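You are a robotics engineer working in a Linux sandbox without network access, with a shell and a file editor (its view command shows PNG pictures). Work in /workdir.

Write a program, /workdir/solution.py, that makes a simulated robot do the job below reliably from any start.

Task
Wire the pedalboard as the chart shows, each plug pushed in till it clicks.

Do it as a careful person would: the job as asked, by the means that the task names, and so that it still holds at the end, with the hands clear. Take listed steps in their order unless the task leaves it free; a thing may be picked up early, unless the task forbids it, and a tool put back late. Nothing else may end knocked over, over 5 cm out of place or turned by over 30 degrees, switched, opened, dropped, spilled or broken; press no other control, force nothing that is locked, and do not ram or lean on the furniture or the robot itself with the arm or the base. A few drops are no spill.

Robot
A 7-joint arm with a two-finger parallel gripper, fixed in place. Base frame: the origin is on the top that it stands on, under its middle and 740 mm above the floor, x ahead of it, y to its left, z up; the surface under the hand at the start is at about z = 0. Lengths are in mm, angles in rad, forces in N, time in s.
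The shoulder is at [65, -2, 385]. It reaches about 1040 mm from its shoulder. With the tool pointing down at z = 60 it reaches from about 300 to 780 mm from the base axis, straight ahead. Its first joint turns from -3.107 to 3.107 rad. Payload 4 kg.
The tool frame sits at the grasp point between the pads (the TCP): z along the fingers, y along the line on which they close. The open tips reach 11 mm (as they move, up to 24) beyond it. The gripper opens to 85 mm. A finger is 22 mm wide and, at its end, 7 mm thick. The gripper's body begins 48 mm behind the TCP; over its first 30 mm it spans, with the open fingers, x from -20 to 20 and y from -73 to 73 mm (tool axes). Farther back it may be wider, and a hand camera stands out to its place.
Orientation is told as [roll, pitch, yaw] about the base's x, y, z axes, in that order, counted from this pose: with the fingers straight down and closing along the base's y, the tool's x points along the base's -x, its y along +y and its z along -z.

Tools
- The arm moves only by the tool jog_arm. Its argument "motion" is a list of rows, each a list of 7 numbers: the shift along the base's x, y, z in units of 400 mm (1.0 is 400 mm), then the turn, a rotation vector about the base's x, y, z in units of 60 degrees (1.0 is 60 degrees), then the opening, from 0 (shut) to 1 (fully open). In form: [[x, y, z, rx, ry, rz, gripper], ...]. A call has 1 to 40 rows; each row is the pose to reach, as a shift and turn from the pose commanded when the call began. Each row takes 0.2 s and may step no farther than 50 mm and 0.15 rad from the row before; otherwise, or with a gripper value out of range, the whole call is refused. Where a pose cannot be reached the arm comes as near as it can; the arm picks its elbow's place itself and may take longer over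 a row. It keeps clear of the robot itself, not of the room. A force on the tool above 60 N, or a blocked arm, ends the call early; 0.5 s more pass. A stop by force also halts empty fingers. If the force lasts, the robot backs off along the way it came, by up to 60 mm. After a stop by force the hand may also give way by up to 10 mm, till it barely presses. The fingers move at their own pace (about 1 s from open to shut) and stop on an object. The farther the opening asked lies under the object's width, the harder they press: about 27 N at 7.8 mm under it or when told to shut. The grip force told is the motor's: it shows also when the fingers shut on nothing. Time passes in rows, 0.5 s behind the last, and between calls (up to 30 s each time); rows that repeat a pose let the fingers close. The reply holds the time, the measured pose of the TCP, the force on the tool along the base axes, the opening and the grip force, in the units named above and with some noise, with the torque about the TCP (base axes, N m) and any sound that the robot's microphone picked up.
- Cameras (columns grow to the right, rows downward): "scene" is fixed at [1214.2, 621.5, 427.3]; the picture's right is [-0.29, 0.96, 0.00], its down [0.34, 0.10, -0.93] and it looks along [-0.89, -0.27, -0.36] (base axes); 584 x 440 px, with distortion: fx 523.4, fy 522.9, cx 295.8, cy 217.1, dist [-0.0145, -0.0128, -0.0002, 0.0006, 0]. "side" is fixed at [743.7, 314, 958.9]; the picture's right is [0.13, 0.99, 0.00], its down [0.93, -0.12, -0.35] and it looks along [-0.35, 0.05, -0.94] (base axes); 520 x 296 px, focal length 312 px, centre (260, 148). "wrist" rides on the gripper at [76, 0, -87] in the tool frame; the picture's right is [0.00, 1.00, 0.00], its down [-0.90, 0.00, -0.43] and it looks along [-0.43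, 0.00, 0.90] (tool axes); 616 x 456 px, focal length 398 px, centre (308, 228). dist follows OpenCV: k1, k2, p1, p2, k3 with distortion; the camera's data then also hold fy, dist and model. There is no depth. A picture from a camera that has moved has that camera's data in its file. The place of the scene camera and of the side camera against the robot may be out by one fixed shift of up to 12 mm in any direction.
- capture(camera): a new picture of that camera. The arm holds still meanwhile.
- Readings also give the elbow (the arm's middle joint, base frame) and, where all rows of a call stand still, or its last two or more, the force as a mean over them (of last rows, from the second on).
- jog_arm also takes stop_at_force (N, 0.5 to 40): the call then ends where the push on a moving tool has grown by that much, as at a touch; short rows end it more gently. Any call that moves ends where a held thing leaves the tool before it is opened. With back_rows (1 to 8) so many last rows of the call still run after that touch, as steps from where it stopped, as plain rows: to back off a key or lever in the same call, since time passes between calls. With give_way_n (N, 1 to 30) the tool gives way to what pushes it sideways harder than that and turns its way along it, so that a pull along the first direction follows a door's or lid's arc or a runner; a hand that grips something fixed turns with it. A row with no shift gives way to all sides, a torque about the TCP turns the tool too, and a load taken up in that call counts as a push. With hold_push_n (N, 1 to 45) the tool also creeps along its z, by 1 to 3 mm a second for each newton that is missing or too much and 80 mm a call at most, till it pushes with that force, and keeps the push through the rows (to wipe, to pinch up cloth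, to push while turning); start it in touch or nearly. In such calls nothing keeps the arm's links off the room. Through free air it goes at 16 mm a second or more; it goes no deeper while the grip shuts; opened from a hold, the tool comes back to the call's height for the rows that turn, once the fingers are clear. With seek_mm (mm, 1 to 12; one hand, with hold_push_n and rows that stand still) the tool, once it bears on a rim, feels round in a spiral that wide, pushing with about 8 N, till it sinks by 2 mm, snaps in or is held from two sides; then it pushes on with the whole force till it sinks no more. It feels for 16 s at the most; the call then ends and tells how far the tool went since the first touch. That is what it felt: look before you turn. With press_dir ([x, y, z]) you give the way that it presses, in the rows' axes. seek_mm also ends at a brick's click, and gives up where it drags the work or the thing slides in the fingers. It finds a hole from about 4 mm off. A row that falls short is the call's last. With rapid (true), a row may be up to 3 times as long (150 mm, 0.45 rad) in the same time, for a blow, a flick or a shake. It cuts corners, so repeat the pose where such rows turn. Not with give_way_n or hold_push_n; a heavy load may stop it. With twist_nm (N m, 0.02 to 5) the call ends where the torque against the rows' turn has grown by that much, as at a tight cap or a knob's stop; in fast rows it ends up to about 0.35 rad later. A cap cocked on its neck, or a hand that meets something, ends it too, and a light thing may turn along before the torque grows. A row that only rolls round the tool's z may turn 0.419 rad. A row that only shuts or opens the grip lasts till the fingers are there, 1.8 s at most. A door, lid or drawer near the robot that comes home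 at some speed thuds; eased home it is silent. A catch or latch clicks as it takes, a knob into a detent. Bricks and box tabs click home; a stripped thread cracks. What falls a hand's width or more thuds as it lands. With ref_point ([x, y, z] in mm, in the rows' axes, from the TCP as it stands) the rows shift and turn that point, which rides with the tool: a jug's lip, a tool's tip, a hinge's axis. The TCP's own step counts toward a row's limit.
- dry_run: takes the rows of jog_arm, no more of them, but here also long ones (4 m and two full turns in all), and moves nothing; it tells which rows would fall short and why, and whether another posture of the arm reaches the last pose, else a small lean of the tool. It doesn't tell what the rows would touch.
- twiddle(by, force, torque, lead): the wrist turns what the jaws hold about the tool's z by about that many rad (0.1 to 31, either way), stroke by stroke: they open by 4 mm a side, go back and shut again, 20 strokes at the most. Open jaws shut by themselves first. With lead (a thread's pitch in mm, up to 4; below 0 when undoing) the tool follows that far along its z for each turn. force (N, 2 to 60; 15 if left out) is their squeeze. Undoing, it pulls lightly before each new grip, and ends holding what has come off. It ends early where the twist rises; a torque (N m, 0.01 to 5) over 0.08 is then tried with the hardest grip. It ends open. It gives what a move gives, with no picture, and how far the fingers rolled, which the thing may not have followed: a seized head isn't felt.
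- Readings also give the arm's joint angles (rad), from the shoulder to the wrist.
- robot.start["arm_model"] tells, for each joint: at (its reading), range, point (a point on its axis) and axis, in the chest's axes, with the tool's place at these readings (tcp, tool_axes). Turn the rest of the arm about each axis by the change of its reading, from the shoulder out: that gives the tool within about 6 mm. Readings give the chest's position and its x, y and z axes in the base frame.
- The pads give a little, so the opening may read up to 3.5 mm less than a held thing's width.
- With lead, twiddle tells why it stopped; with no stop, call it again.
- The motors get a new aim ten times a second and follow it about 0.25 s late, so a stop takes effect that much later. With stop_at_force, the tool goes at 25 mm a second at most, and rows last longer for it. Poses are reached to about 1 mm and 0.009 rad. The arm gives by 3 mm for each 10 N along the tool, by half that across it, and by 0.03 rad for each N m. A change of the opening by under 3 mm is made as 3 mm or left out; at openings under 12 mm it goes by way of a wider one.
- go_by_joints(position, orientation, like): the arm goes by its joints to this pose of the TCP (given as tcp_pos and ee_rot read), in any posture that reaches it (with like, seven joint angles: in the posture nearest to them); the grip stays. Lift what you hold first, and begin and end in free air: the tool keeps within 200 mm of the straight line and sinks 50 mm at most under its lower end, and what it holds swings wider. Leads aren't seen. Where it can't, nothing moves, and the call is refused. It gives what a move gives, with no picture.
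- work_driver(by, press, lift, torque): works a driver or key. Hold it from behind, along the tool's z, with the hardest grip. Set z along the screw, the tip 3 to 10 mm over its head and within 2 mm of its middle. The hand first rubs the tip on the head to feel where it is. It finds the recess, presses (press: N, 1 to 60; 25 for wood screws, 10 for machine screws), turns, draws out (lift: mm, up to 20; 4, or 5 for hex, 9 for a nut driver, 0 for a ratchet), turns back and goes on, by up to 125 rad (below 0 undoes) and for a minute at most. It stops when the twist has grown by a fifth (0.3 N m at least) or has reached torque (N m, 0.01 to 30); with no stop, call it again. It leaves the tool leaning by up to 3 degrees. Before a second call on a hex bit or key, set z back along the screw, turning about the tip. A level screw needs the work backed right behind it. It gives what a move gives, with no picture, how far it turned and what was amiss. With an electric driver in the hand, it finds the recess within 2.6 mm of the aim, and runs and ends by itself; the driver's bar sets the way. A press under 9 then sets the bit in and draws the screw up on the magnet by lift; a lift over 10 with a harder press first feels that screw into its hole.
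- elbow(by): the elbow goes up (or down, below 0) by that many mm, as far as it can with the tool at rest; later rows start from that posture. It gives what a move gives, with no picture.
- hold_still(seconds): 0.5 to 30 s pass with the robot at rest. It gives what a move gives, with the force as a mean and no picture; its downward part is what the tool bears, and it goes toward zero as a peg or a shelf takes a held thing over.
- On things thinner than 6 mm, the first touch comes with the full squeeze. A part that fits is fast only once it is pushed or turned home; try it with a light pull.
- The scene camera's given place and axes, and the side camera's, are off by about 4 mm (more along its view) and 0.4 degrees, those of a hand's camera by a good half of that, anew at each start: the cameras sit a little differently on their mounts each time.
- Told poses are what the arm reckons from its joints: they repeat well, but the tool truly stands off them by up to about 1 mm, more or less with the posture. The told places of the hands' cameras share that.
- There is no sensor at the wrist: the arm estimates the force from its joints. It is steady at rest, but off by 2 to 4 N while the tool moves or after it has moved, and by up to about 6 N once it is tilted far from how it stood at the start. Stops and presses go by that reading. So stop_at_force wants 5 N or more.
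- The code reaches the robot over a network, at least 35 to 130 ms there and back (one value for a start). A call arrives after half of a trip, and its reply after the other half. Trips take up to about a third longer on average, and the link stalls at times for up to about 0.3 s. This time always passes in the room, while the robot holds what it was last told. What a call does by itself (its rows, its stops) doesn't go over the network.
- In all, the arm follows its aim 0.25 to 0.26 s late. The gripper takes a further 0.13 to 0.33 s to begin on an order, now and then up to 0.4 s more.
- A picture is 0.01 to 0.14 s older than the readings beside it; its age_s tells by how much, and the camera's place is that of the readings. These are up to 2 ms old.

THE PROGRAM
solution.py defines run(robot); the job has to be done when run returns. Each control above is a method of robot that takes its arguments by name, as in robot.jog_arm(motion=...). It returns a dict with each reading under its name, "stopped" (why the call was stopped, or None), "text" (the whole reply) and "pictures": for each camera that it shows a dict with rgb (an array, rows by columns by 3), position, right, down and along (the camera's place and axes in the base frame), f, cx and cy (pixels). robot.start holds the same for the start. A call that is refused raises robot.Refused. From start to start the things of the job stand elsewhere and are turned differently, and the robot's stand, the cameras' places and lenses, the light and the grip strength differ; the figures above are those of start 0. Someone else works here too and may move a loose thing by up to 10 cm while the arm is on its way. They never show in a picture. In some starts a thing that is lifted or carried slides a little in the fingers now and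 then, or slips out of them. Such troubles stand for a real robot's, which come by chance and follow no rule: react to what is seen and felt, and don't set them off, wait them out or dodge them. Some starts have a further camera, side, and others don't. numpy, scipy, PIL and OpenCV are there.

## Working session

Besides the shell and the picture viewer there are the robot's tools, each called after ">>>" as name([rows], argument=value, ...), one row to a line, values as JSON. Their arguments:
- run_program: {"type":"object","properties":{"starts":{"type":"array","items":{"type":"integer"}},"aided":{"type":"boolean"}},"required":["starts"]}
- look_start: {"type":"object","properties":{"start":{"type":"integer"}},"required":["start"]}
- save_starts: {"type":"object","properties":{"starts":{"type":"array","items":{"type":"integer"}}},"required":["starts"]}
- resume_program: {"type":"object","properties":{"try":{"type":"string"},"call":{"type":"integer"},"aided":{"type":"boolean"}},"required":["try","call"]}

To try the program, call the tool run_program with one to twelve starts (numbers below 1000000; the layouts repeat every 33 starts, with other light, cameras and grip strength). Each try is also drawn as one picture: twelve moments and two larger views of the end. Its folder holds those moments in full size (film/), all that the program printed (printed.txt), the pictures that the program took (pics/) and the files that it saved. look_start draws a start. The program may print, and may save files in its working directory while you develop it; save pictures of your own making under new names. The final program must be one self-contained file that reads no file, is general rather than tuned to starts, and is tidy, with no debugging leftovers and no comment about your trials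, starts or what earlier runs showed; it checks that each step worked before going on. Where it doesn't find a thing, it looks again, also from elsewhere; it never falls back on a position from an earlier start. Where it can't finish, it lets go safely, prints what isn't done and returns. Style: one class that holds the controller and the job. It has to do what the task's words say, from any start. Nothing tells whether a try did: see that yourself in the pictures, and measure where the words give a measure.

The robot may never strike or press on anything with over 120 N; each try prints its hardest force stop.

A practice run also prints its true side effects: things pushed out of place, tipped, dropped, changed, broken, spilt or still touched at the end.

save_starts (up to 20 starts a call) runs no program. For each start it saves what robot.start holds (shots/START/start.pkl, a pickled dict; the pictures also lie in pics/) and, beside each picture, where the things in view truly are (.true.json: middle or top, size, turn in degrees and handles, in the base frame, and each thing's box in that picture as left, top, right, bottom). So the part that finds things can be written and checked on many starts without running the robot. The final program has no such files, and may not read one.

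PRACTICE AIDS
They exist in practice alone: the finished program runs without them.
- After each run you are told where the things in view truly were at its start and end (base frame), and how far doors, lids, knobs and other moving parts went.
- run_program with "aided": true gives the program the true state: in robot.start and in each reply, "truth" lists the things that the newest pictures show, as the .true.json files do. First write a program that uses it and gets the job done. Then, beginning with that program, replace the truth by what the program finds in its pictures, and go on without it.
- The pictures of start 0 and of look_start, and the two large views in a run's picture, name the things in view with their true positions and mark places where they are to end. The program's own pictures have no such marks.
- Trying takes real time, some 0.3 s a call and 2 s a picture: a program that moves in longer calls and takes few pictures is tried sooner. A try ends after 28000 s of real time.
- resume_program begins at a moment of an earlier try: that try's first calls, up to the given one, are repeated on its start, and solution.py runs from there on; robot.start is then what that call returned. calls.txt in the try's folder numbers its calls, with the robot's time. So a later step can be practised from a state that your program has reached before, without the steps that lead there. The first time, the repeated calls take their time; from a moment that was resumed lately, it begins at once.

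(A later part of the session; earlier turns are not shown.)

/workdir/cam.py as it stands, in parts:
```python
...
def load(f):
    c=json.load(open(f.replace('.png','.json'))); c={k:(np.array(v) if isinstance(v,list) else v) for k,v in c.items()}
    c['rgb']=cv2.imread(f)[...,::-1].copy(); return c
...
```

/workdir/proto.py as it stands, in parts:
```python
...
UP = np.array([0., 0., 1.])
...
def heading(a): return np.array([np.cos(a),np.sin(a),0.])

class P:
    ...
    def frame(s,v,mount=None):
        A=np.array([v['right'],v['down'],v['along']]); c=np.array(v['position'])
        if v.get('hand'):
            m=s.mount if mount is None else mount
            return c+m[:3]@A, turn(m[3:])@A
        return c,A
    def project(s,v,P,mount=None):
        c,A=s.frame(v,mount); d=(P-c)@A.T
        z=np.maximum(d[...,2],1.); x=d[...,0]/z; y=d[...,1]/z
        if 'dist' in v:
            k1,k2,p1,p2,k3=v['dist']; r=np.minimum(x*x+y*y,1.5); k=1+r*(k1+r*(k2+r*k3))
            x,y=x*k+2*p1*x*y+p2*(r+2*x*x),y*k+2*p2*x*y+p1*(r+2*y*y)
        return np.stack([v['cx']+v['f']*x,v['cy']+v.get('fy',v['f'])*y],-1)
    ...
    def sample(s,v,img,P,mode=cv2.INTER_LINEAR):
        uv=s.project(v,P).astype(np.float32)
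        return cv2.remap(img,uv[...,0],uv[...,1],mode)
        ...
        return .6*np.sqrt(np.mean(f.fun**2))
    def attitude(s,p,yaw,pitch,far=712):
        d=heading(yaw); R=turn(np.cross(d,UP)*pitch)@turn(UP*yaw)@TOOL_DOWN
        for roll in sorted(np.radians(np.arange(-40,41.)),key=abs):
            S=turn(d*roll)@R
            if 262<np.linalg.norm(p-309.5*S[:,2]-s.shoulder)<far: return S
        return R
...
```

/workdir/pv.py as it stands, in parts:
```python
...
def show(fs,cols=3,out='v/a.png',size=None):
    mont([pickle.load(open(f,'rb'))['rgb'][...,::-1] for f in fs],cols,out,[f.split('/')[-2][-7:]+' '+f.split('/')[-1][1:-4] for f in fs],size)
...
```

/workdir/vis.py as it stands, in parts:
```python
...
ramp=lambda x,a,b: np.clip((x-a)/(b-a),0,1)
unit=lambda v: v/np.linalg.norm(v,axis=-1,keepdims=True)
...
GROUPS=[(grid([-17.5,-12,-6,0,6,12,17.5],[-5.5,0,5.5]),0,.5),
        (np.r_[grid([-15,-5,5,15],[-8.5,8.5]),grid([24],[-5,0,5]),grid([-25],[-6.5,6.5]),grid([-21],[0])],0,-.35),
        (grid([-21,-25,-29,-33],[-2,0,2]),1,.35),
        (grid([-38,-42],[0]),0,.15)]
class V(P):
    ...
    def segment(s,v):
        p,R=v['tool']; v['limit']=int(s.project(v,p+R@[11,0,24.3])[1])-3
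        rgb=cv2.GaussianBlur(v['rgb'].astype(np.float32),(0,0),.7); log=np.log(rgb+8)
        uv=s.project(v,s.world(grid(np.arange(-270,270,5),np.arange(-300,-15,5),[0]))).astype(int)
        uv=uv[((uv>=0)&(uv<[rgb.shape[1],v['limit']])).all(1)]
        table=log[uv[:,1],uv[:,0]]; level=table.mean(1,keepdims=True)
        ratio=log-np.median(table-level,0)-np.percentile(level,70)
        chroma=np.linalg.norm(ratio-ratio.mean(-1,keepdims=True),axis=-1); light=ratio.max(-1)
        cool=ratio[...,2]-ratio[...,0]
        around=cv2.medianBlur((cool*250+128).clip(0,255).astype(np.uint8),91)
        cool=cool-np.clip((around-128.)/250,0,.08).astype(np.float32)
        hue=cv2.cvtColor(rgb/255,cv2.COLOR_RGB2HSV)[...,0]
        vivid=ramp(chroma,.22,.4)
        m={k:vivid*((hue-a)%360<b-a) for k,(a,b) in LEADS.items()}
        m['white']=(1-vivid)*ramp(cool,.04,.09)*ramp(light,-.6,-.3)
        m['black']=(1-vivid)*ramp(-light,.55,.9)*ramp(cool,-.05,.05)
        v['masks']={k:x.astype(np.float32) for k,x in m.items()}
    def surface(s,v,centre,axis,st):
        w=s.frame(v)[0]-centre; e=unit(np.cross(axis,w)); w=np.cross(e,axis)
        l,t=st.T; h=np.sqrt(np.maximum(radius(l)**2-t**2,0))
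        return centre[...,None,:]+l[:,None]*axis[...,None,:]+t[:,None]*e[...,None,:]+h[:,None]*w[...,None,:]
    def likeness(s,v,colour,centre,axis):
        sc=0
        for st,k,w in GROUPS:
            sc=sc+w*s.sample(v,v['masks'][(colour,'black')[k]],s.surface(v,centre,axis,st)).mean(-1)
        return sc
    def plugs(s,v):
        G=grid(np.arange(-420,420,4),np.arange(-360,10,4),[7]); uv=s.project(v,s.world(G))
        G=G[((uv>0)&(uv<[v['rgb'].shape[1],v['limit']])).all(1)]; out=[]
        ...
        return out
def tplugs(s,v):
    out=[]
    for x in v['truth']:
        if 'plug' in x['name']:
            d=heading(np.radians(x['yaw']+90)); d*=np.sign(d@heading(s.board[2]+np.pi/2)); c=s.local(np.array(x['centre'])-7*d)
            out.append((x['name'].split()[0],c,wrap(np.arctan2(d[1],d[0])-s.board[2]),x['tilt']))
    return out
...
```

View /workdir/v/a.png

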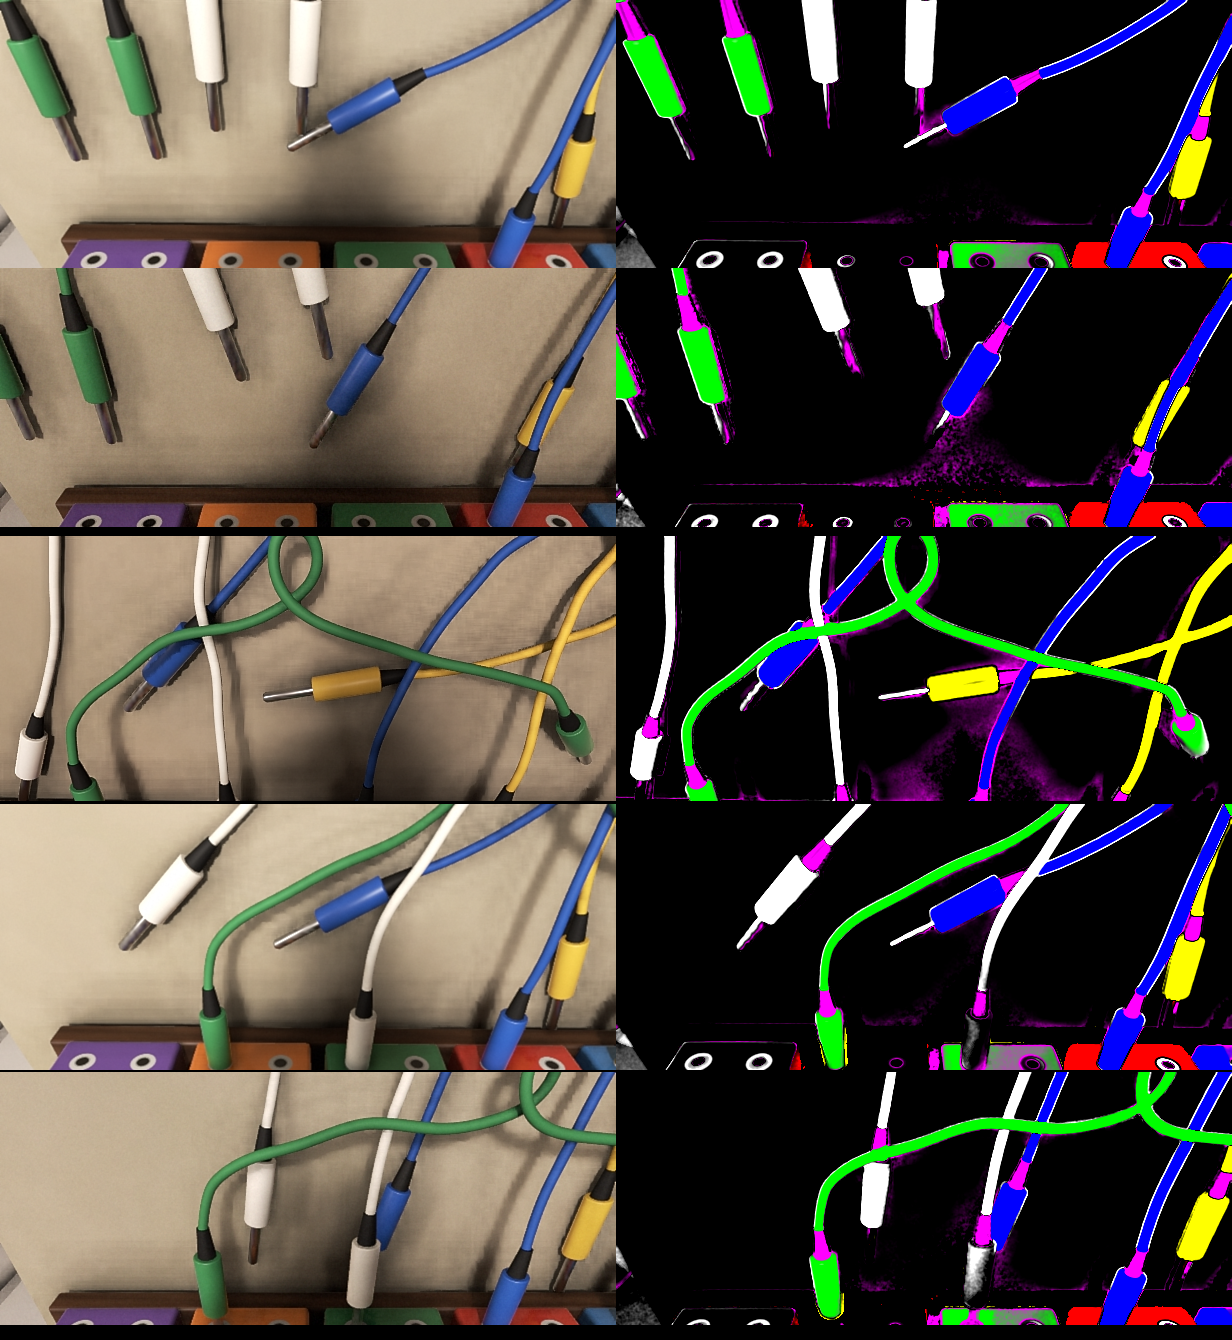

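```bash
cd /workdir && python - <<'E'
import re
t=open('vis.py').read()
t=t.replace("""        sc=0
        for st,k,w in GROUPS:
            sc=sc+w*s.sample(v,v['masks'][(colour,'black')[k]],s.surface(v,centre,axis,st)).mean(-1)
        return sc
""","""        core,out,boot,cord=(s.sample(v,v['masks'][(colour,'black')[k]],s.surface(v,centre,axis,st)).mean(-1) for st,k,w in GROUPS)
        return (core-.7*out)*(.45+.35*boot+.2*cord)
""")
t=t.replace("table=log[uv[:,1],uv[:,0]];","table=log[uv[:,1],uv[:,0]] if len(uv)>50 else log[:200].reshape(-1,3);")
t=t.replace("def tplugs","""    def held(s,v,guess,D=(35,19,19,3.3,4.8,7)):
        p,R=v['tool']; img=np.sqrt(v['rgb'].astype(np.float32))
        def pose(x): return p+R@x[:3], R@[-np.cos(x[3]),0,np.sin(x[3])]
        b0,b1,b2,r0,r1,r2=D
        rb=lambda l:r0+(r1-r0)*(l+b0)/(b0-b1)
        # l, radius, angle round the axis, way of search
        C=[(l,rb(l),a,0) for l in(-33,-31,-29,-27,-25) for a in(-90,90)]+[(l,r2,a,0) for l in(-17,-15.5,10,13,16) for a in(-90,90)]
        C+=[(l,r,a,1) for l,r in((-b0,2.5),(-b1,r1),(b2,r2-.5)) for a in(-24,-12,0,12,24)]
        l,r,a,way=np.array(C).T; a=np.radians(a)
        def contour(x):
            c,d=pose(x); w=s.frame(v)[0]-c; e=unit(np.cross(d,w)); w=np.cross(e,d)
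            return c+l[:,None]*d+(r*np.sin(a))[:,None]*e+(r*np.cos(a))[:,None]*w, np.where(way[:,None],d,e)
        t=np.arange(-9,9.1,.15)
        x=np.array(guess,float)
        for it,reach in enumerate((None,2.,1.,.7)):
            Q,N=contour(x); prof=s.sample(v,img,Q[:,None]+t[:,None]*N[:,None])
            g=np.linalg.norm(cv2.GaussianBlur(np.gradient(prof,axis=1),(0,1),1.6),axis=-1)
            if reach is None:
                k=np.sqrt(g[way>0]).reshape(3,5,-1).mean(1); k=cv2.dilate(k,np.ones((1,9))).prod(0); k=cv2.blur(k[None],(9,1))[0]
                sh=t[k.argmax()]; x[:3]+=sh*R.T@pose(x)[1]; continue
            i=(g*np.exp(-.5*(t/reach)**2)).argmax(1); j=np.clip(i[:,None]+np.arange(-4,5),0,len(t)-1); w=np.take_along_axis(g,j,1)**4+1e-12
            te=(t[j]*w).sum(1)/w.sum(1); uv=s.project(v,Q+te[:,None]*N); nrm=unit(s.project(v,Q+N)-s.project(v,Q)); wt=ramp(g[np.arange(len(i)),i],.03,.2)
            f=least_squares(lambda y:np.r_[wt*((s.project(v,contour(y)[0])-uv)*nrm).sum(1)/.5,(y-guess)/[8,2,s.pz,s.pp]],x,loss='cauchy',x_scale=[1,1,1,.02]); x=f.x
        s.res=((s.project(v,contour(x)[0])-uv)*nrm).sum(1)/np.linalg.norm(s.project(v,Q+N)-s.project(v,Q),axis=1)*np.where(way,1,np.sign(a)); s.C=C
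        return x,np.mean(abs(f.fun[:-4])<2)
def tplugs""",1)
open('vis.py','w').write(t)
E
cat > t3.py <<'E'
from vis import *
import sys
np.set_printoptions(suppress=True,linewidth=200)
for pz,pp in ((5,.2),(1,.03)):
  E=[];Rs=[]
  for f in sorted(glob.glob('runs/008_*/v*_held.pkl')+glob.glob('runs/008_*/v*_front.pkl')):
    v=pickle.load(open(f,'rb')); s=V(v); s.pz,s.pp=pz,pp
    if not 13.5<v['width']<15: continue
    p,R=v['tool']; best=None
    for x in v['truth']:
        if 'plug' not in x['name']: continue
        tl=np.radians(x['tilt']-90); d=heading(np.radians(x['yaw']+90)); sg=np.sign(d@-R[:,0]); d=d*sg*np.cos(tl)-UP*np.sin(tl)
        c=R.T@(np.array(x['centre'])-7*d-p)
        if np.linalg.norm(c-[0,0,20])<15: best=np.r_[c,np.arcsin((R.T@d)[2])]
    if best is None: continue
    x,q=s.held(v,best+[2,0,0,0],eval(sys.argv[1])); e=x-best; Rs.append(s.res)
    tip=lambda x:x[:3]+49*np.array([-np.cos(x[3]),0,np.sin(x[3])])
    et=R@(tip(x)-tip(best))
    E.append([*e[:3],np.degrees(e[3]),et[2],q])
    if pz==5 and (q<.75 or abs(et[2])>2.5): print(f[14:],np.round(E[-1],1))
  E=np.array(E); print(len(E),np.median(E,0).round(2),(1.48*np.median(abs(E-np.median(E,0)),0)).round(2),abs(E).max(0).round(1))
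  print(np.median(Rs,0).round(2))
E
python t3.py "(35,19,19,3.3,4.8,7)" | tail -30; python vis.py | tail -30
```

```text
0/v033_held.pkl [ 2.   1.2 -3.1  0.9  1.3  0.7]
0/v048_held.pkl [-12.5   0.1  15.1  -7.1  -5.3   0.7]
0/v049_front.pkl [ 4.9  0.9 -6.2  1.8  3.2  0.7]
0/v053_held.pkl [ 0.5  2.1 -0.8 -0.5  1.1  0.7]
0/v054_front.pkl [-0.6  2.   1.5 -5.3  3.2  0.8]
20/v018_held.pkl [ 0.8  1.1 -1.4  1.   0.3  0.7]
20/v039_front.pkl [-1.7  0.8  0.9 -2.2  1.4  0.7]
20/v043_held.pkl [ 6.  -0.7 -6.5  4.7  0.6  0.7]
27/v043_held.pkl [ 5.5  0.9 -7.5  3.2  3.   0.7]
8/v008_held.pkl [ 2.3 -0.5 -2.2  0.5  1.1  0.7]
8/v018_held.pkl [-0.2 -1.2  1.3 -2.2  0.7  0.7]
8/v019_front.pkl [ 0.  -0.8  0.9 -1.8  0.7  0.7]
8/v033_held.pkl [ 2.1  0.4 -2.2  0.1  1.2  0.6]
8/v034_front.pkl [ 0.7  0.2 -2.5  0.3  2.   0.7]
8/v044_held.pkl [ 4.4 -1.1 -5.1  1.6  2.5  0.6]
8/v049_held.pkl [ 0.1 -1.6 -1.1  0.4  0.7  0.7]
63 [ 0.67  0.56 -1.43 -0.19  1.19  0.8 ] [1.2  0.78 1.6  0.98 0.5  0.04] [12.5  2.1 15.1  7.1  5.3  0.9]
[ 0.1   0.35  0.08  0.23  0.09  0.26  0.04  0.19  0.01  0.1  -0.08 -0.07 -0.21 -0.06  0.07  0.04  0.   -0.04 -0.12 -0.25  0.    0.04  0.03  0.06  0.08 -0.09 -0.08 -0.18 -0.12 -0.08 -0.06  0.06  0.08
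  0.03 -0.01]
63 [ 0.4   0.58 -0.57 -0.46  1.09  0.8 ] [0.95 0.83 1.05 0.61 0.46 0.04] [6.  2.1 7.3 4.6 3.4 1. ]
[ 0.1   0.31  0.08  0.23  0.08  0.21  0.05  0.13  0.03  0.07 -0.08 -0.1  -0.19 -0.09  0.09 -0.    0.02 -0.09 -0.13 -0.28  0.01  0.06  0.05  0.07  0.07 -0.14 -0.13 -0.22 -0.17 -0.14 -0.04  0.06  0.1
  0.03 -0.02]
0/v003_calib.pkl weak white [101.   -92.6    1.55] 0.51 [-2.2  0.7  0.5  0.5]
0/v022_pre.pkl MISS white [ 54. -89.   7.]
0/v037_pre.pkl weak white [114.5 -69.4   1.4] 0.39 [-1.3  1.3 -0.1  0.4]
0/v042_pre.pkl MISS white [ 66. -46.   7.]
0/v046_over.pkl MISS yellow [-65. -29.   7.]
0/v046_over.pkl MISS white [100. -50.   7.]
0/v046_over.pkl extra white [-25.5  -25.1    1.68] 0.61
0/v047_pre.pkl MISS yellow [-65. -29.   7.]
20/v003_calib.pkl weak white [ 144.6  -116.6     1.51] 0.68 [-1.4 -1.3 -1.   0.7]
20/v022_pre.pkl weak white [  96.4  -115.5     1.52] 0.47 [-1.8  0.6 -0.7  0.5]
20/v027_pre.pkl weak white [156.  -94.3   1.1] 0.69 [0.3 0.8 1.2 0.7]
20/v027_pre.pkl weak green [185.1 -98.5   1.6] 0.66 [-1.6  0.9  0.8  0.7]
20/v037_pre.pkl weak white [162.1  -87.     0.79] 0.58 [2.7 0.7 1.4 0.6]
20/v046_over.pkl weak blue [-42.4  -53.1    0.26] 0.41 [ 3.6 -1.  -2.8  0.4]
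20/v052_over.pkl MISS red [-367.   28.    7.]
20/v053_pre.pkl MISS red [-367.   28.    7.]
27/v003_calib.pkl weak white [ 145.   -117.5     1.71] 0.69 [ 3.  -2.7 -6.4  0.7]
27/v021_over.pkl MISS yellow [-45. -54.   7.]
27/v022_pre.pkl MISS white [  95. -134.    7.]
27/v036_over.pkl MISS yellow [-45. -53.   7.]
27/v037_pre.pkl weak white [161.4  -79.6    0.77] 0.68 [ 2.1  0.  -1.9  0.7]
8/v003_calib.pkl weak white [ 153.6  -113.      1.45] 0.69 [-0.9 -3.2 -1.   0.7]
8/v022_pre.pkl weak white [ 105.   -108.4     1.46] 0.67 [-2.3 -2.3 -0.1  0.7]
8/v042_over.pkl weak blue [ 83.2 -70.4   0.8] 0.66 [-1.4 -1.7  0.9  0.7]
8/v043_pre.pkl weak blue [ 84.2 -69.8   0.8] 0.62 [-0.3 -2.   0.7  0.6]
160 [-0.26  0.46 -0.12  0.95] [1.67 1.28 0.98 0.12] [7.2 3.7 6.4 1. ] 0.3200097903609276
```

```bash
cd /workdir && ls runs/008_start0/pics | head -8; df -h . | tail -1; python - <<'E'
import pickle
v=pickle.load(open('runs/008_start0/v009_front.pkl','rb'))
print({k:x for k,x in v.items() if k not in('rgb','truth')}); print([x for x in v['truth'] if 'plug' in x['name']][0])
s=pickle.load(open('shots/0/start.pkl','rb')); print(s.keys()); print(s['arm_model'])
E
cat > t4.py <<'E'
from vis import *
np.set_printoptions(suppress=True,linewidth=200)
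S=[]
for f in sorted(glob.glob('runs/008_*/v*_held.pkl')+glob.glob('runs/008_*/v*_front.pkl')):
    v=pickle.load(open(f,'rb'))
    if not 13.5<v['width']<15 or int(f.split('/v')[1][:3])>40: continue
    p,R=v['tool']
    for x in v['truth']:
        if 'plug' not in x['name']: continue
        tl=np.radians(x['tilt']-90); d=heading(np.radians(x['yaw']+90)); sg=np.sign(d@-R[:,0]); d=d*sg*np.cos(tl)-UP*np.sin(tl)
        c=R.T@(np.array(x['centre'])-7*d-p)
        if np.linalg.norm(c-[0,0,20])<15 and x['yaw']<120 and x['yaw']>-120: S.append((v,np.r_[c,np.arcsin((R.T@d)[2])],f[14:16]))
for D in ((35,19,19,3.5,4.9,6.9),(35.3,19,19.3,3.5,4.9,6.9),(35.2,19,19.4,3.5,5,7),(35.4,19,19.5,3.5,5,7)):
    E=[];Rs=[]
    for v,best,_ in S:
        s=V(v); s.pz,s.pp=5,.2; x,q=s.held(v,best,D); R=v['tool'][1]; Rs.append(s.res)
        tip=lambda x:x[:3]+49*np.array([-np.cos(x[3]),0,np.sin(x[3])])
        e=x-best; E.append([*e[:3],np.degrees(e[3]),(R@(tip(x)-tip(best)))[2],q])
    E=np.array(E); print(D,len(E),np.median(E,0).round(2),E.std(0).round(2),[np.median(E[[k==q[2] for q in S],4]).round(1) for k in('0/','8/','20','27')]); print(np.median(Rs,0).round(2))
E
python t4.py
```

```text
000_scene.json
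000_scene.png
000_side.json
000_side.png
000_wrist.json
000_wrist.png
004_wrist.json
004_wrist.png
/dev/vda        252G  2.0G   80G   3% /
{'position': array([343.8, 267.6, 128.2]), 'right': array([-0.6983, -0.7158, -0.0011]), 'down': array([-0.5459,  0.5317,  0.6475]), 'along': array([-0.4629,  0.4528, -0.7621]), 'f': 397.8, 'cx': 308.0, 'cy': 228.0, 'age_s': 0.043, 'tool': (array([275.5, 334.8,  63.1]), array([[ 0.69270936, -0.69764489, -0.18288069],
       [-0.67384222, -0.71644111,  0.18068979],
       [-0.25708055, -0.00193278, -0.96638805]])), 'hand': True, 'tag': 'front', 'width': 14.3, 'board': array([358.22678772, 514.74226605,   0.79991268]), 'mount': array([ 2.15972403e+00,  1.22097837e+00,  1.46598515e+00, -4.71191526e-04,
        6.80989014e-04,  3.87571337e-03])}
{'name': 'red patch plug', 'centre': [224.0, 286.0, 7.0], 'size': [14.0, 14.0, 84.0], 'yaw': 40.0, 'tilt': 90, 'foot_top_z': [-1.0, 15.0]}
dict_keys(['stopped', 'text', 'time_s', 'tcp_pos', 'ee_rot', 'contact_force', 'ft_torque', 'grip_width', 'grip_force', 'joint angles', 'elbow', 'chest position', 'chest axes', 'pictures', 'arm_model'])
{'at': [1.20899, 0.38991, -0.13544, 1.70187, 0.05899, 1.05383, 1.77832], 'range': [[-3.05433, 3.05433], [-2.19911, 2.19911], [-3.05433, 3.05433], [0.03491, 2.53073], [-3.05433, 3.05433], [-2.04204, 2.04204], [-3.05433, 3.05433]], 'point': [[60.0, 0.0, -128.3], [65.0, -1.9, 0.0], [99.3, 70.6, 194.6], [121.4, 146.9, 389.5], [152.5, 325.7, 286.8], [171.3, 415.9, 234.4], [171.1, 415.9, 67.0]], 'axis': [[0.0, 0.0, 1.0], [-0.9353, 0.3539, 0.0], [-0.1346, -0.3556, -0.9249], [-0.9709, 0.2339, 0.0513], [-0.1788, -0.8507, 0.4944], [-0.9786, 0.2057, 0.0], [0.0, 0.0001, 1.0]], 'slides': [False, False, False, False, False, False, False], 'tcp': [171.1, 415.9, -75.1], 'tool_axes':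 [[-1.0, -0.0003, 0.0], [-0.0003, 1.0, -0.0001], [0.0, -0.0001, -1.0]]}
(35, 19, 19, 3.5, 4.9, 6.9) 46 [ 0.69  0.54 -1.26 -0.48  1.33  0.74] [1.12 0.84 1.11 0.69 0.4  0.06] [np.float64(1.2), np.float64(1.3), np.float64(1.4), np.float64(1.3)]
[ 0.21  0.65  0.2   0.54  0.11  0.47  0.08  0.45  0.06  0.36 -0.11 -0.1  -0.16 -0.12  0.   -0.01 -0.07 -0.11 -0.27 -0.26 -0.04  0.03  0.04  0.04  0.12 -0.07 -0.07 -0.12 -0.03 -0.02 -0.1   0.05  0.11
  0.04 -0.03]
(35.3, 19, 19.3, 3.5, 4.9, 6.9) 46 [-0.42  0.6   0.18 -0.66  0.45  0.77] [1.29 0.81 1.25 0.76 0.44 0.06] [np.float64(0.4), np.float64(0.6), np.float64(0.4), np.float64(0.4)]
[ 0.17  0.59  0.11  0.47  0.1   0.39  0.08  0.27  0.03  0.25 -0.33 -0.28 -0.42 -0.26 -0.03 -0.03 -0.14 -0.16 -0.34 -0.36 -0.05  0.01  0.01  0.03  0.07 -0.03 -0.03 -0.07 -0.01  0.   -0.1   0.06  0.1
  0.01 -0.04]
(35.2, 19, 19.4, 3.5, 5, 7) 46 [-0.69  0.56  0.59 -0.74  0.18  0.77] [1.93 0.76 2.37 1.43 0.65 0.08] [np.float64(0.2), np.float64(0.2), np.float64(0.3), np.float64(0.2)]
[ 0.15  0.64  0.1   0.5   0.1   0.43  0.07  0.42  0.07  0.32 -0.19 -0.15 -0.32 -0.17 -0.01  0.   -0.1  -0.06 -0.26 -0.26 -0.05  0.03  0.02  0.05  0.1  -0.07 -0.04 -0.1  -0.03 -0.02 -0.08  0.05  0.1
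  0.04 -0.02]
(35.4, 19, 19.5, 3.5, 5, 7) 46 [-1.43  0.62  1.51 -1.09 -0.31  0.77] [1.37 0.8  1.36 0.82 0.46 0.07] [np.float64(-0.3), np.float64(-0.1), np.float64(-0.5), np.float64(-0.4)]
[ 0.14  0.49  0.11  0.42  0.09  0.34  0.08  0.25  0.05  0.23 -0.31 -0.31 -0.45 -0.22 -0.02 -0.   -0.11 -0.13 -0.32 -0.36 -0.04  0.01  0.01  0.03  0.06 -0.02 -0.02 -0.07 -0.01  0.   -0.09  0.04  0.09
  0.01 -0.04]
```

```bash
cd /workdir && grep -h "^coarse" runs/008_*/log.txt | cut -c1-100; cat > core.py <<'E'
"""Wires a pedalboard as its chart shows, guided by the wrist camera.

Lengths are in mm and angles in rad. The board frame (u, n, z) has its origin on the table under
the middle of the pedals' front faces: u runs along the row of pedals and n into the jacks.
A plug's own axis counts from the middle of its barrel towards the tip of its pin.
"""
import itertools

import cv2
import numpy as np
from scipy.optimize import least_squares
from scipy.spatial.transform import Rotation

UP = np.array([0., 0., 1.])
AHEAD = np.array([0., 1., 0.])
DEG = np.pi / 180

# The arm and the hand (tool frame).
TOOL_DOWN = np.diag([-1., 1., -1.])
WRIST = np.array([0., 0., -309.5])
CAMERA = np.array([76., 0., -87.])
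WRIST_REACH = (265., 714.)
TIPS = 24.3
OPEN = 85.

# The pedals and the leads.
SLOTS = (np.arange(6) - 2.5) * 82
JACKS = (SLOTS[:, None] + [-18, 18]).ravel()
JACK_Z = 44.
PIN = 30.
TIP = 49.
LYING_Z = 7.
PEDAL_HUES = {'red': (-14, 12, .55), 'orange': (18, 38, .62), 'green': (105, 170, .33),
              'blue': (192, 232, .38), 'purple': (248, 300, .3)}
PEDAL_COLOURS = (*PEDAL_HUES, 'white')
LEAD_HUES = {'red': (-25, 16), 'yellow': (30, 65), 'green': (80, 175), 'blue': (190, 255)}
LEAD_COLOURS = (*LEAD_HUES, 'white')

# Grips: place on the plug, forward lean of the tool, opening, cost. Only the barrel's serve to plug in.
GRIPS = [(place, lean * DEG, opening, a + b + c)
         for place, a in ((-3, 0), (-7, .2), (1, .3), (-10, .6), (-30, 4), (34, 4.5))
         for lean, b in ((10, 0), (3, .4), (24, 3))
         for opening, c in ((23, 0), (18, .7))]
# Ways in: where the fingers come down (along, across) before they brush hanging cords aside; cost.
ENTRIES = [(0, 0, 0)] + [(side * a, side * b, cost) for side in (-1, 1) for a, b, cost in (
    (0, 12, .6), (0, 23, 1), (0, 34, 1.5), (12, 0, 1), (23, 0, 1.6), (34, 0, 2.2))]
BRUSH_Z = 19.


def turn(vector):
    return Rotation.from_rotvec(vector).as_matrix()


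def rotvec(matrix):
    return Rotation.from_matrix(matrix).as_rotvec()


def wrap(angle):
    return (angle + np.pi) % (2 * np.pi) - np.pi


def heading(angle):
    return np.stack([np.cos(angle), np.sin(angle), np.zeros_like(angle)], -1)


def unit(vector):
    return vector / np.linalg.norm(vector, axis=-1, keepdims=True)


def ramp(x, low, high):
    return np.clip((x - low) / (high - low), 0, 1)


def grid(*axes):
    return np.stack(np.meshgrid(*axes, indexing='ij'), -1).reshape(-1, len(axes)).astype(float)


def radius(place):
    """Radius of a plug at a place on its axis: pin, barrel, boot or cord."""
    return np.select([place > 19.3, place > -19, place > -35.3], [3.2, 7., 4.7 + (place + 19) * .095], 2.5)


def climb(score, starts, steps, scales):
    """Hill-climbs every row of starts; returns the rows and their scores, the best first."""
    moves = grid(*[[0, -1, 1]] * starts.shape[1]) * steps
    for scale in scales:
        trials = starts[:, None] + scale * moves
        scores = score(trials.reshape(-1, starts.shape[1])).reshape(len(starts), -1)
        starts, scores = trials[np.arange(len(starts)), scores.argmax(1)], scores.max(1)
    order = np.argsort(-scores)
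    return starts[order], scores[order]


class Wiring:
    """The controller and the job."""

    def __init__(self, robot):
        self.robot = robot
        self.reply = robot.start
        self.aim = self.pose()
        self.opening = OPEN
        self.shoulder = np.array(robot.start['chest position']) + [robot.start['arm_model']['point'][0][0], 0, 0]
        self.mount = np.zeros(6)    # shift and turn of the wrist camera from its told place
        self.board = None           # x, y and yaw of the board frame
        self.pedals = None          # colour of each pedal, from the left
        self.tint = None            # colour cast of the bare table
        self.heard = []
        self.lying = {}             # lead colour: its loose plugs as last seen, rows of u, n, z, heading
        self.plugged = {}           # jack: colour of the plug whose pin is in it
        self.clicked = set()
        self.hold = None            # the held plug in the tool frame: x, y, z of its barrel, and its tilt

    # ---- Frames and motion

    def world(self, points, board=None):
        x, y, yaw = self.board if board is None else board
        return np.asarray(points, float) @ turn(UP * yaw).T + [x, y, 0]

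    def local(self, points):
        x, y, yaw = self.board
        return (np.asarray(points, float) - [x, y, 0]) @ turn(UP * yaw)

    def pose(self):
        attitude = Rotation.from_euler('xyz', self.reply['ee_rot']).as_matrix() @ TOOL_DOWN
        return np.array(self.reply['tcp_pos'], float), attitude

    def note(self, reply):
        if 'tcp_pos' in reply:
            self.reply = reply
        if reply.get('heard'):
            self.heard.append(str(reply['heard']))
        return reply

    def jog(self, steps, **options):
        """Sends (shift, turn, opening) steps, counted from the commanded pose; False if they were stopped."""
        rows = [[*map(float, shift / 400), *map(float, spin / (60 * DEG)), float(opening / OPEN)]
                for shift, spin, opening in steps]
        self.opening = steps[-1][2]
        return not self.note(self.robot.jog_arm(motion=rows, **options))['stopped']

    def nudge(self, shift, step, **options):
        count = int(max(1, np.ceil(np.linalg.norm(shift) / step)))
        self.aim = self.aim[0] + shift, self.aim[1]
        return self.jog([(shift * (i + 1) / count, 0 * UP, self.opening) for i in range(count)], **options)

    def grip(self, opening):
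        self.jog([(0 * UP, 0 * UP, opening)])

    def move(self, *legs, **options):
        """Goes along legs of (position, attitude, opening, longest step); True if it arrived."""
        path = []
        position, attitude = self.aim
        for goal, goal_attitude, opening, step in legs:
            spin = rotvec(goal_attitude @ attitude.T)
            count = int(max(1, np.ceil(np.linalg.norm(goal - position) / step), np.ceil(np.linalg.norm(spin) / .14)))
            path += [(position + (goal - position) * share, turn(spin * share) @ attitude, opening)
                     for share in np.arange(1, count + 1) / count]
            position, attitude = goal, goal_attitude
        while path:
            (start, start_attitude), steps = self.aim, []
            while path and len(steps) < 40 and np.linalg.norm(rotvec(path[0][1] @ start_attitude.T)) < 2.8:
                position, attitude, opening = path.pop(0)
                steps.append((position - start, rotvec(attitude @ start_attitude.T), opening))
            self.aim = position, attitude
            if not self.jog(steps, **options):
                self.aim = self.pose()
                return False
        reached, reached_attitude = self.pose()
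        slack, twist = reached - position, rotvec(reached_attitude @ attitude.T)
        self.aim = (position + slack * (1 - 1 / max(np.linalg.norm(slack), 1)),
                    turn(twist * (1 - .01 / max(np.linalg.norm(twist), .01))) @ attitude)
        return np.linalg.norm(slack) < 6 and np.linalg.norm(twist) < .08

    def attitude(self, point, way, lean, carried):
        """Tool attitude for a heading and a forward lean, rolled just enough to bring the point in reach."""
        ahead = heading(self.board[2] + way)
        upright = turn(np.cross(ahead, UP) * lean) @ turn(UP * (self.board[2] + way)) @ TOOL_DOWN
        rolls = np.array(sorted(range(-40, 41), key=abs)) * DEG
        attitudes = turn(rolls[:, None] * ahead) @ upright
        reach = np.linalg.norm(self.world(point) + attitudes @ (WRIST - carried) - self.shoulder, axis=1)
        return attitudes[np.argmin(abs(reach - np.clip(reach, *WRIST_REACH)))]

    def leg(self, point, way=90 * DEG, lean=0., carried=0 * UP, opening=OPEN, step=48):
        """The leg that takes a point of the tool frame to a point of the board frame."""
        attitude = self.attitude(point, way, lean, carried)
        return self.world(point) - attitude @ carried, attitude, opening, step

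    def travel(self, leg):
        """Goes through free air, by way of another posture where the straight way is barred."""
        if self.move(leg):
            return
        try:
            angles = Rotation.from_matrix(leg[1] @ TOOL_DOWN).as_euler('xyz')
            self.note(self.robot.go_by_joints(position=leg[0].tolist(), orientation=angles.tolist()))
            self.aim = self.pose()
        except self.robot.Refused:
            pass

    def withdraw(self):
        """Draws the fingers up out of the cords, and shakes off one that clings."""
        for sway in (0, 12, -24, 12):
            position, attitude = self.aim
            back = attitude[:, 2] / attitude[2, 2]
            goal = position + sway * attitude[:, 1] + back * max(122 - position[2], 0)
            if self.move((goal, attitude, self.opening, 8), stop_at_force=9):
                return True
            self.nudge(-8 * UP * (self.aim[0][2] > 60), 8)
            self.grip(self.opening + 6)
        return False

    # ---- Cameras

    def look(self):
        view = dict(self.note(self.robot.capture(camera='wrist'))['pictures']['wrist'], tool=self.pose())
        position, attitude = view['tool']
        tips = np.interp(self.reply['grip_width'], [20, OPEN], [TIPS, 12])
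        view['clear_rows'] = int(self.project(view, position + attitude @ [11, 0, tips])[1]) - 3
        return view

    def frame(self, view, mount=None):
        centre, axes = np.array(view['position']), np.array([view['right'], view['down'], view['along']])
        if 'tool' not in view:
            return centre, axes
        mount = self.mount if mount is None else mount
        return centre + mount[:3] @ axes, turn(mount[3:]) @ axes

    def project(self, view, points, mount=None):
        centre, axes = self.frame(view, mount)
        rays = (points - centre) @ axes.T
        depth = np.maximum(rays[..., 2], 1.)
        x, y = rays[..., 0] / depth, rays[..., 1] / depth
        if 'dist' in view:
            k1, k2, p1, p2, k3 = view['dist']
            r = np.minimum(x * x + y * y, 1.5)
            k = 1 + r * (k1 + r * (k2 + r * k3))
            x, y = x * k + 2 * p1 * x * y + p2 * (r + 2 * x * x), y * k + 2 * p2 * x * y + p1 * (r + 2 * y * y)
        return np.stack([view['cx'] + view['f'] * x, view['cy'] + view.get('fy', view['f']) * y], -1)

    def sample(self, view, image, points, mode=cv2.INTER_LINEAR, outside=0):
        """The image's values at a table of points of the base frame."""
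        pixels = self.project(view, points).astype(np.float32)
        return np.concatenate([cv2.remap(image, part[..., 0], part[..., 1], mode, borderValue=outside)
                               for part in np.array_split(pixels, len(pixels) // 30000 + 1)])

    def in_sight(self, view, points):
        pixels = self.project(view, points)
        return ((pixels > 1) & (pixels < [view['rgb'].shape[1] - 2, view['clear_rows']])).all(-1)

    # ---- The board and the chart

    def paints(self, view):
        """Labels each pixel: 0 nothing, then the pedal colours in their order, then 7 for dark."""
        if 'paints' not in view:
            hue, saturation, value = cv2.split(cv2.cvtColor(view['rgb'].astype(np.float32) / 255, cv2.COLOR_RGB2HSV))
            value = value / np.percentile(value, 90)
            labels = np.zeros(hue.shape, np.uint8)
            labels[value < .4] = 7
            labels[(saturation < .25) & (value > .7)] = 6
            for k, (low, high, least) in enumerate(PEDAL_HUES.values()):
                labels[((hue - low) % 360 < high - low) & (saturation > least) & (value > (.45 if k < 2 else .25))] = k + 1
            view['paints'] = labels
        return view['paints']

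    def pedal_shares(self, view, boards, spots):
        """For each board pose and pedal, the share of the given spots that shows each label."""
        u, n, z = (np.array(spots, float) + SLOTS[:, None, None] * [1, 0, 0]).reshape(-1, 3).T
        x, y, yaw = boards.T[..., None]
        points = np.stack(np.broadcast_arrays(x + np.cos(yaw) * u - np.sin(yaw) * n,
                                              y + np.sin(yaw) * u + np.cos(yaw) * n, z), -1)
        labels = self.sample(view, self.paints(view), points, cv2.INTER_NEAREST).reshape(len(boards), len(SLOTS), -1)
        return np.stack([(labels == k).mean(-1) for k in range(1, 8)], -1)

    def search_board(self, view):
        """Finds six pedals of different colours on a dark plank; returns the pose, its merit and the colours."""
        def merit(boards, body, plank):
            return (self.pedal_shares(view, boards, body)[..., :6].max(1).sum(-1)
                    + .5 * self.pedal_shares(view, boards, plank)[..., 6].sum(-1))

        labels = self.paints(view)
        coloured = cv2.dilate(((labels > 0) & (labels < 6)).astype(np.uint8), np.ones((9, 9), np.uint8))
        places = grid(np.arange(-900, 1000, 14), np.arange(-950, 950, 14), [50])
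        places = places[(self.sample(view, coloured, places[:, None], cv2.INTER_NEAREST)[:, 0] > 0)
                        & (np.hypot(*places[:, :2].T) < 1000)]
        boards = (places[:, None] * [1, 1, 0] + np.arange(0, 360, 4)[:, None] * DEG * UP).reshape(-1, 3)
        to_camera = view['position'][:2] - boards[:, :2]
        boards = boards[to_camera[:, 0] * np.sin(boards[:, 2]) > to_camera[:, 1] * np.cos(boards[:, 2])]
        if not len(boards):
            return None, 0, None
        rough = np.concatenate([merit(part, [(0, 0, 36), (0, 40, 74), (0, 85, 74)], [(0, 0, 14)])
                                for part in np.array_split(boards, len(boards) // 20000 + 1)])
        body = np.r_[grid([-29, 0, 29], [0], [31, 45]), grid([-28, 28], [6, 45, 75, 108], [74])]
        boards, merits = climb(lambda trials: merit(trials, body, grid([-35, 0, 35], [0], [10, 20])),
                               boards[np.argsort(-rough)[:40]], [1, 1, .004], (8, 5, 3, 2, 1))
        return boards[0], merits[0], self.pedal_shares(view, boards[:1], body)[0, :, :6].argmax(1)

    def find_jacks(self, view, reach):
        """The empty jacks that show within reach of where they are expected: their numbers and pixels."""
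        us = np.arange(-240 - reach, 240 + reach, .5)
        zs = np.arange(JACK_Z - 12 - reach, JACK_Z + 12 + reach, .5)
        face = self.world(np.stack(np.broadcast_arrays(us[None], 0., zs[:, None]), -1))
        pale = np.log(self.sample(view, view['rgb'].min(-1).astype(np.float32), face, cv2.INTER_CUBIC).clip(0) + 25)
        x, y = np.meshgrid(*[np.arange(-18, 19) / 2] * 2)
        r, angle = np.hypot(x, y), np.arctan2(y, x)

        def mean(weights):
            return cv2.filter2D(pale, -1, (weights / weights.sum()).astype(np.float32))

        def summit(before, at, after):
            return .25 * (before - after) / (before - 2 * at + after - 1e-9)

        band = np.clip(1.6 - abs(r - 5.5), 0, 1)
        whole = np.min([mean(band * (abs(wrap(angle - k * np.pi / 4)) < .45)) for k in range(8)], 0)
        whole -= mean(np.clip(3 - r, 0, 1))
        contrast = mean(band) - mean(np.clip(3.8 - r, 0, 1))
        peaks = (contrast == cv2.dilate(contrast, np.ones((13, 13)))) & (whole > .3)
        rings = np.array([(us[j] + summit(*contrast[i, j - 1:j + 2]), zs[i] + summit(*contrast[i - 1:i + 2, j]),
                           whole[i, j]) for i, j in np.argwhere(peaks[1:-1, 1:-1]) + 1]).reshape(-1, 3)
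        best, jacks, chosen = 0, np.zeros(0, int), np.zeros(0, int)
        warps = np.linspace(-.002, .002, 5) * reach
        for (u, z, _), anchor in itertools.product(rings, JACKS):
            if max(abs(u - anchor), abs(z - JACK_Z)) > reach:
                continue
            for slope, stretch in itertools.product(warps, 1 + warps):
                gaps = np.hypot(rings[:, :1] - u - (JACKS - anchor) * stretch, rings[:, 1:2] - z - (JACKS - anchor) * slope)
                hits = np.nonzero(gaps.min(0) < 3.5)[0]
                merit = (rings[gaps.argmin(0)[hits], 2] * (1 - gaps.min(0)[hits] / 7)).sum()
                if merit > best:
                    best, jacks, chosen = merit, hits, gaps.argmin(0)[hits]
        return jacks, self.project(view, self.world(np.c_[rings[chosen, 0], 0 * chosen, rings[chosen, 1]]))

    def adjust(self, sightings, spread, calibrate=False):
        """Fits the board's pose, and with calibrate the camera's mount too, to (view, jacks, pixels)."""
        centres = np.c_[JACKS, 0 * JACKS, JACK_Z + 0 * JACKS]

        def misfit(x):
            mount = x[3:] if calibrate else self.mount
            parts = [(self.project(view, self.world(centres[jacks], x[:3]), mount) - pixels).ravel() / .6
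                     for view, jacks, pixels in sightings]
            return np.concatenate(parts + [(x[:3] - self.board) / [spread, spread, spread / 300],
                                           mount / [2.5, 2.5, 2.5, .005, .005, .005]])

        fit = least_squares(misfit, np.r_[self.board, self.mount] if calibrate else self.board,
                            loss='soft_l1', x_scale='jac').x
        self.board = fit[:3]
        if calibrate:
            self.mount = fit[3:]

    def front_view(self, u=0, n=-120, z=312):
        """Finds the board afresh in a picture that takes in the chart too; returns the sighting, or None."""
        self.travel(self.leg([u, n, z], lean=35 * DEG))
        view = self.look()
        board, merit, pedals = self.search_board(view)
        if merit < 5.5:
            return None
        self.board = board
        sighting = (view, *self.find_jacks(view, 25))
        self.adjust([sighting], 30)
        if len(set(pedals)) < len(SLOTS) or len(sighting[1]) < 2:
            return None
        self.pedals = pedals
        return sighting

    def find_board(self):
        for place in ((0, -120, 312), (0, -170, 340), (-90, -120, 330), (90, -120, 330)):
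            sighting = self.front_view(*place)
            if sighting:
                return sighting
        raise LookupError('the pedalboard was not found')

    def follow_board(self, view):
        """Updates the board's pose from the empty jacks in a view; False if it is not where it was."""
        spots = grid([-30, 30], [0], [31, 40, 49, 58, 67])
        seen = self.in_sight(view, self.world(spots[2] + SLOTS[:, None] * [1, 0, 0] + [30, 0, -20]))
        seen &= self.pedals < len(PEDAL_HUES)
        jacks, pixels = self.find_jacks(view, 14)
        if len(jacks):
            self.adjust([(view, jacks, pixels)], 5)
        shares = self.pedal_shares(view, self.board[None], spots)[0, np.arange(len(SLOTS)), self.pedals]
        if seen.any() and shares[seen].mean() < .4:
            return False
        for jack in jacks:
            self.plugged.pop(jack, None)
            self.clicked.discard(jack)
        return True

    def read_chart(self, view):
        """The chart's lines as pairs of pedals (from, to), told by the colours of its labels; None if unclear."""
        labels = self.paints(view).copy()
        corners = self.project(view, self.world(grid([-300, 300], [-100, 122], [0, 74])))
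        cv2.fillConvexPoly(labels, cv2.convexHull(corners.astype(np.int32)), 0)
        origin, right, behind = self.project(view, self.world([[0, 200, 130], [100, 200, 130], [0, 230, 200]]))
        to_chart = np.linalg.inv(np.c_[right - origin, behind - origin])
        columns = ([], [])
        for colour in range(len(PEDAL_HUES)):
            mask = cv2.morphologyEx((labels == colour + 1).astype(np.uint8), cv2.MORPH_OPEN, np.ones((2, 2), np.uint8))
            for outline in cv2.findContours(mask, cv2.RETR_EXTERNAL, cv2.CHAIN_APPROX_SIMPLE)[0]:
                centre, size, _ = cv2.minAreaRect(outline)
                if 70 < max(size) < 190 and 12 < min(size) < 45 and cv2.contourArea(outline) > .5 * np.prod(size):
                    across, up = to_chart @ (centre - origin)
                    columns[int(across > 0)].append((up, int(np.argmax(self.pedals == colour))))
        white = int(np.argmax(self.pedals == len(PEDAL_HUES)))
        heights = sorted(up for column in columns for up, _ in column)
        rows = [up for up, below in zip(heights, [-np.inf] + heights) if up - below > .22]
        lines = [tuple(next((pedal for up, pedal in column if 0 <= up - row < .25), white) for column in columns)
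                 for row in rows]
        sound = all(len({line[side] for line in lines}) == len(lines) for side in (0, 1))
        return lines if sound and len(lines) == len(SLOTS) - 1 else None

    def survey(self):
        """Finds the board, calibrates the wrist camera on its jacks and returns the pairs of jacks to join."""
        for camera in ('scene', 'side'):
            if self.board is None and camera in self.robot.start['pictures']:
                board, merit, _ = self.search_board(dict(self.robot.start['pictures'][camera]))
                self.board = board if merit > 4.5 else None
        if self.board is None:
            raise LookupError('the pedalboard was not found')

        def bearing(point):
            return np.arctan2(*(point - self.shoulder)[1::-1])

        start, attitude = self.aim
        start, goal = np.r_[start[:2], max(start[2], 330)], self.world([-40, -120, 330])
        spin = wrap(self.board[2] + np.pi / 2 - self.reply['ee_rot'][2])
        spin = min((spin + k * 2 * np.pi for k in (-1, 0, 1)),
                   key=lambda angle: abs(self.reply['joint angles'][6] + angle - bearing(goal) + bearing(start)))
        self.move(*[(start + (goal - start) * min(1, i / 2), turn(UP * spin * i / 4) @ attitude, OPEN, 48)
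                    for i in range(5)])

        sightings = [self.find_board()]
        lines = self.read_chart(sightings[0][0])
        for place in ((0, -150, 350), (40, -90, 340), (-40, -150, 300)):
            if lines is None:
                sighting = self.front_view(*place)
                lines = sighting and self.read_chart(sighting[0])
        if lines is None:
            raise LookupError('the chart could not be read')
        for u, n, z, lean, way in ((110, -75, 190, 5, 115), (60, -110, 130, 40, 65),
                                   (-60, -110, 130, 40, 115), (-110, -75, 190, 5, 65)):
            self.travel(self.leg([u, n, z], way * DEG, lean * DEG))
            view = self.look()
            sightings.append((view, *self.find_jacks(view, 12)))
            self.adjust(sightings, 30, calibrate=True)
        return [tuple(sorted((2 * source + 1, 2 * sink))) for source, sink in lines]

    # ---- Seeing plugs

    def masks(self, view):
        """Soft masks of the leads' colours and of the black boots, judged against the table."""
        if 'masks' in view:
            return view['masks']
        rgb = cv2.GaussianBlur(view['rgb'].astype(np.float32), (0, 0), .7)
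        log = np.log(rgb + 8)
        light = log.mean(-1)
        tint = log - light[..., None]
        table = tint[:view['clear_rows']:4, ::4].reshape(-1, 3)
        if self.tint is None:
            spots = self.world(grid(np.arange(-250, 250, 5), np.arange(-250, -20, 5), [0]))
            self.tint = np.median(self.sample(view, tint, spots[self.in_sight(view, spots)][None])[0], 0)
        tint -= np.median(np.r_[table[np.linalg.norm(table - self.tint, axis=1) < .1], [self.tint]], 0).astype(np.float32)

        def surround(image, zero, gain):
            return (cv2.medianBlur(((image - zero) * gain).clip(0, 255).astype(np.uint8), 91) / gain + zero).astype(np.float32)

        cool = tint[..., 2] - tint[..., 0]
        cool -= surround(cool, 0, 500).clip(0, .08)
        light -= surround(light, 3.5, 100)
        vivid = ramp(np.linalg.norm(tint, axis=-1), .22, .4)
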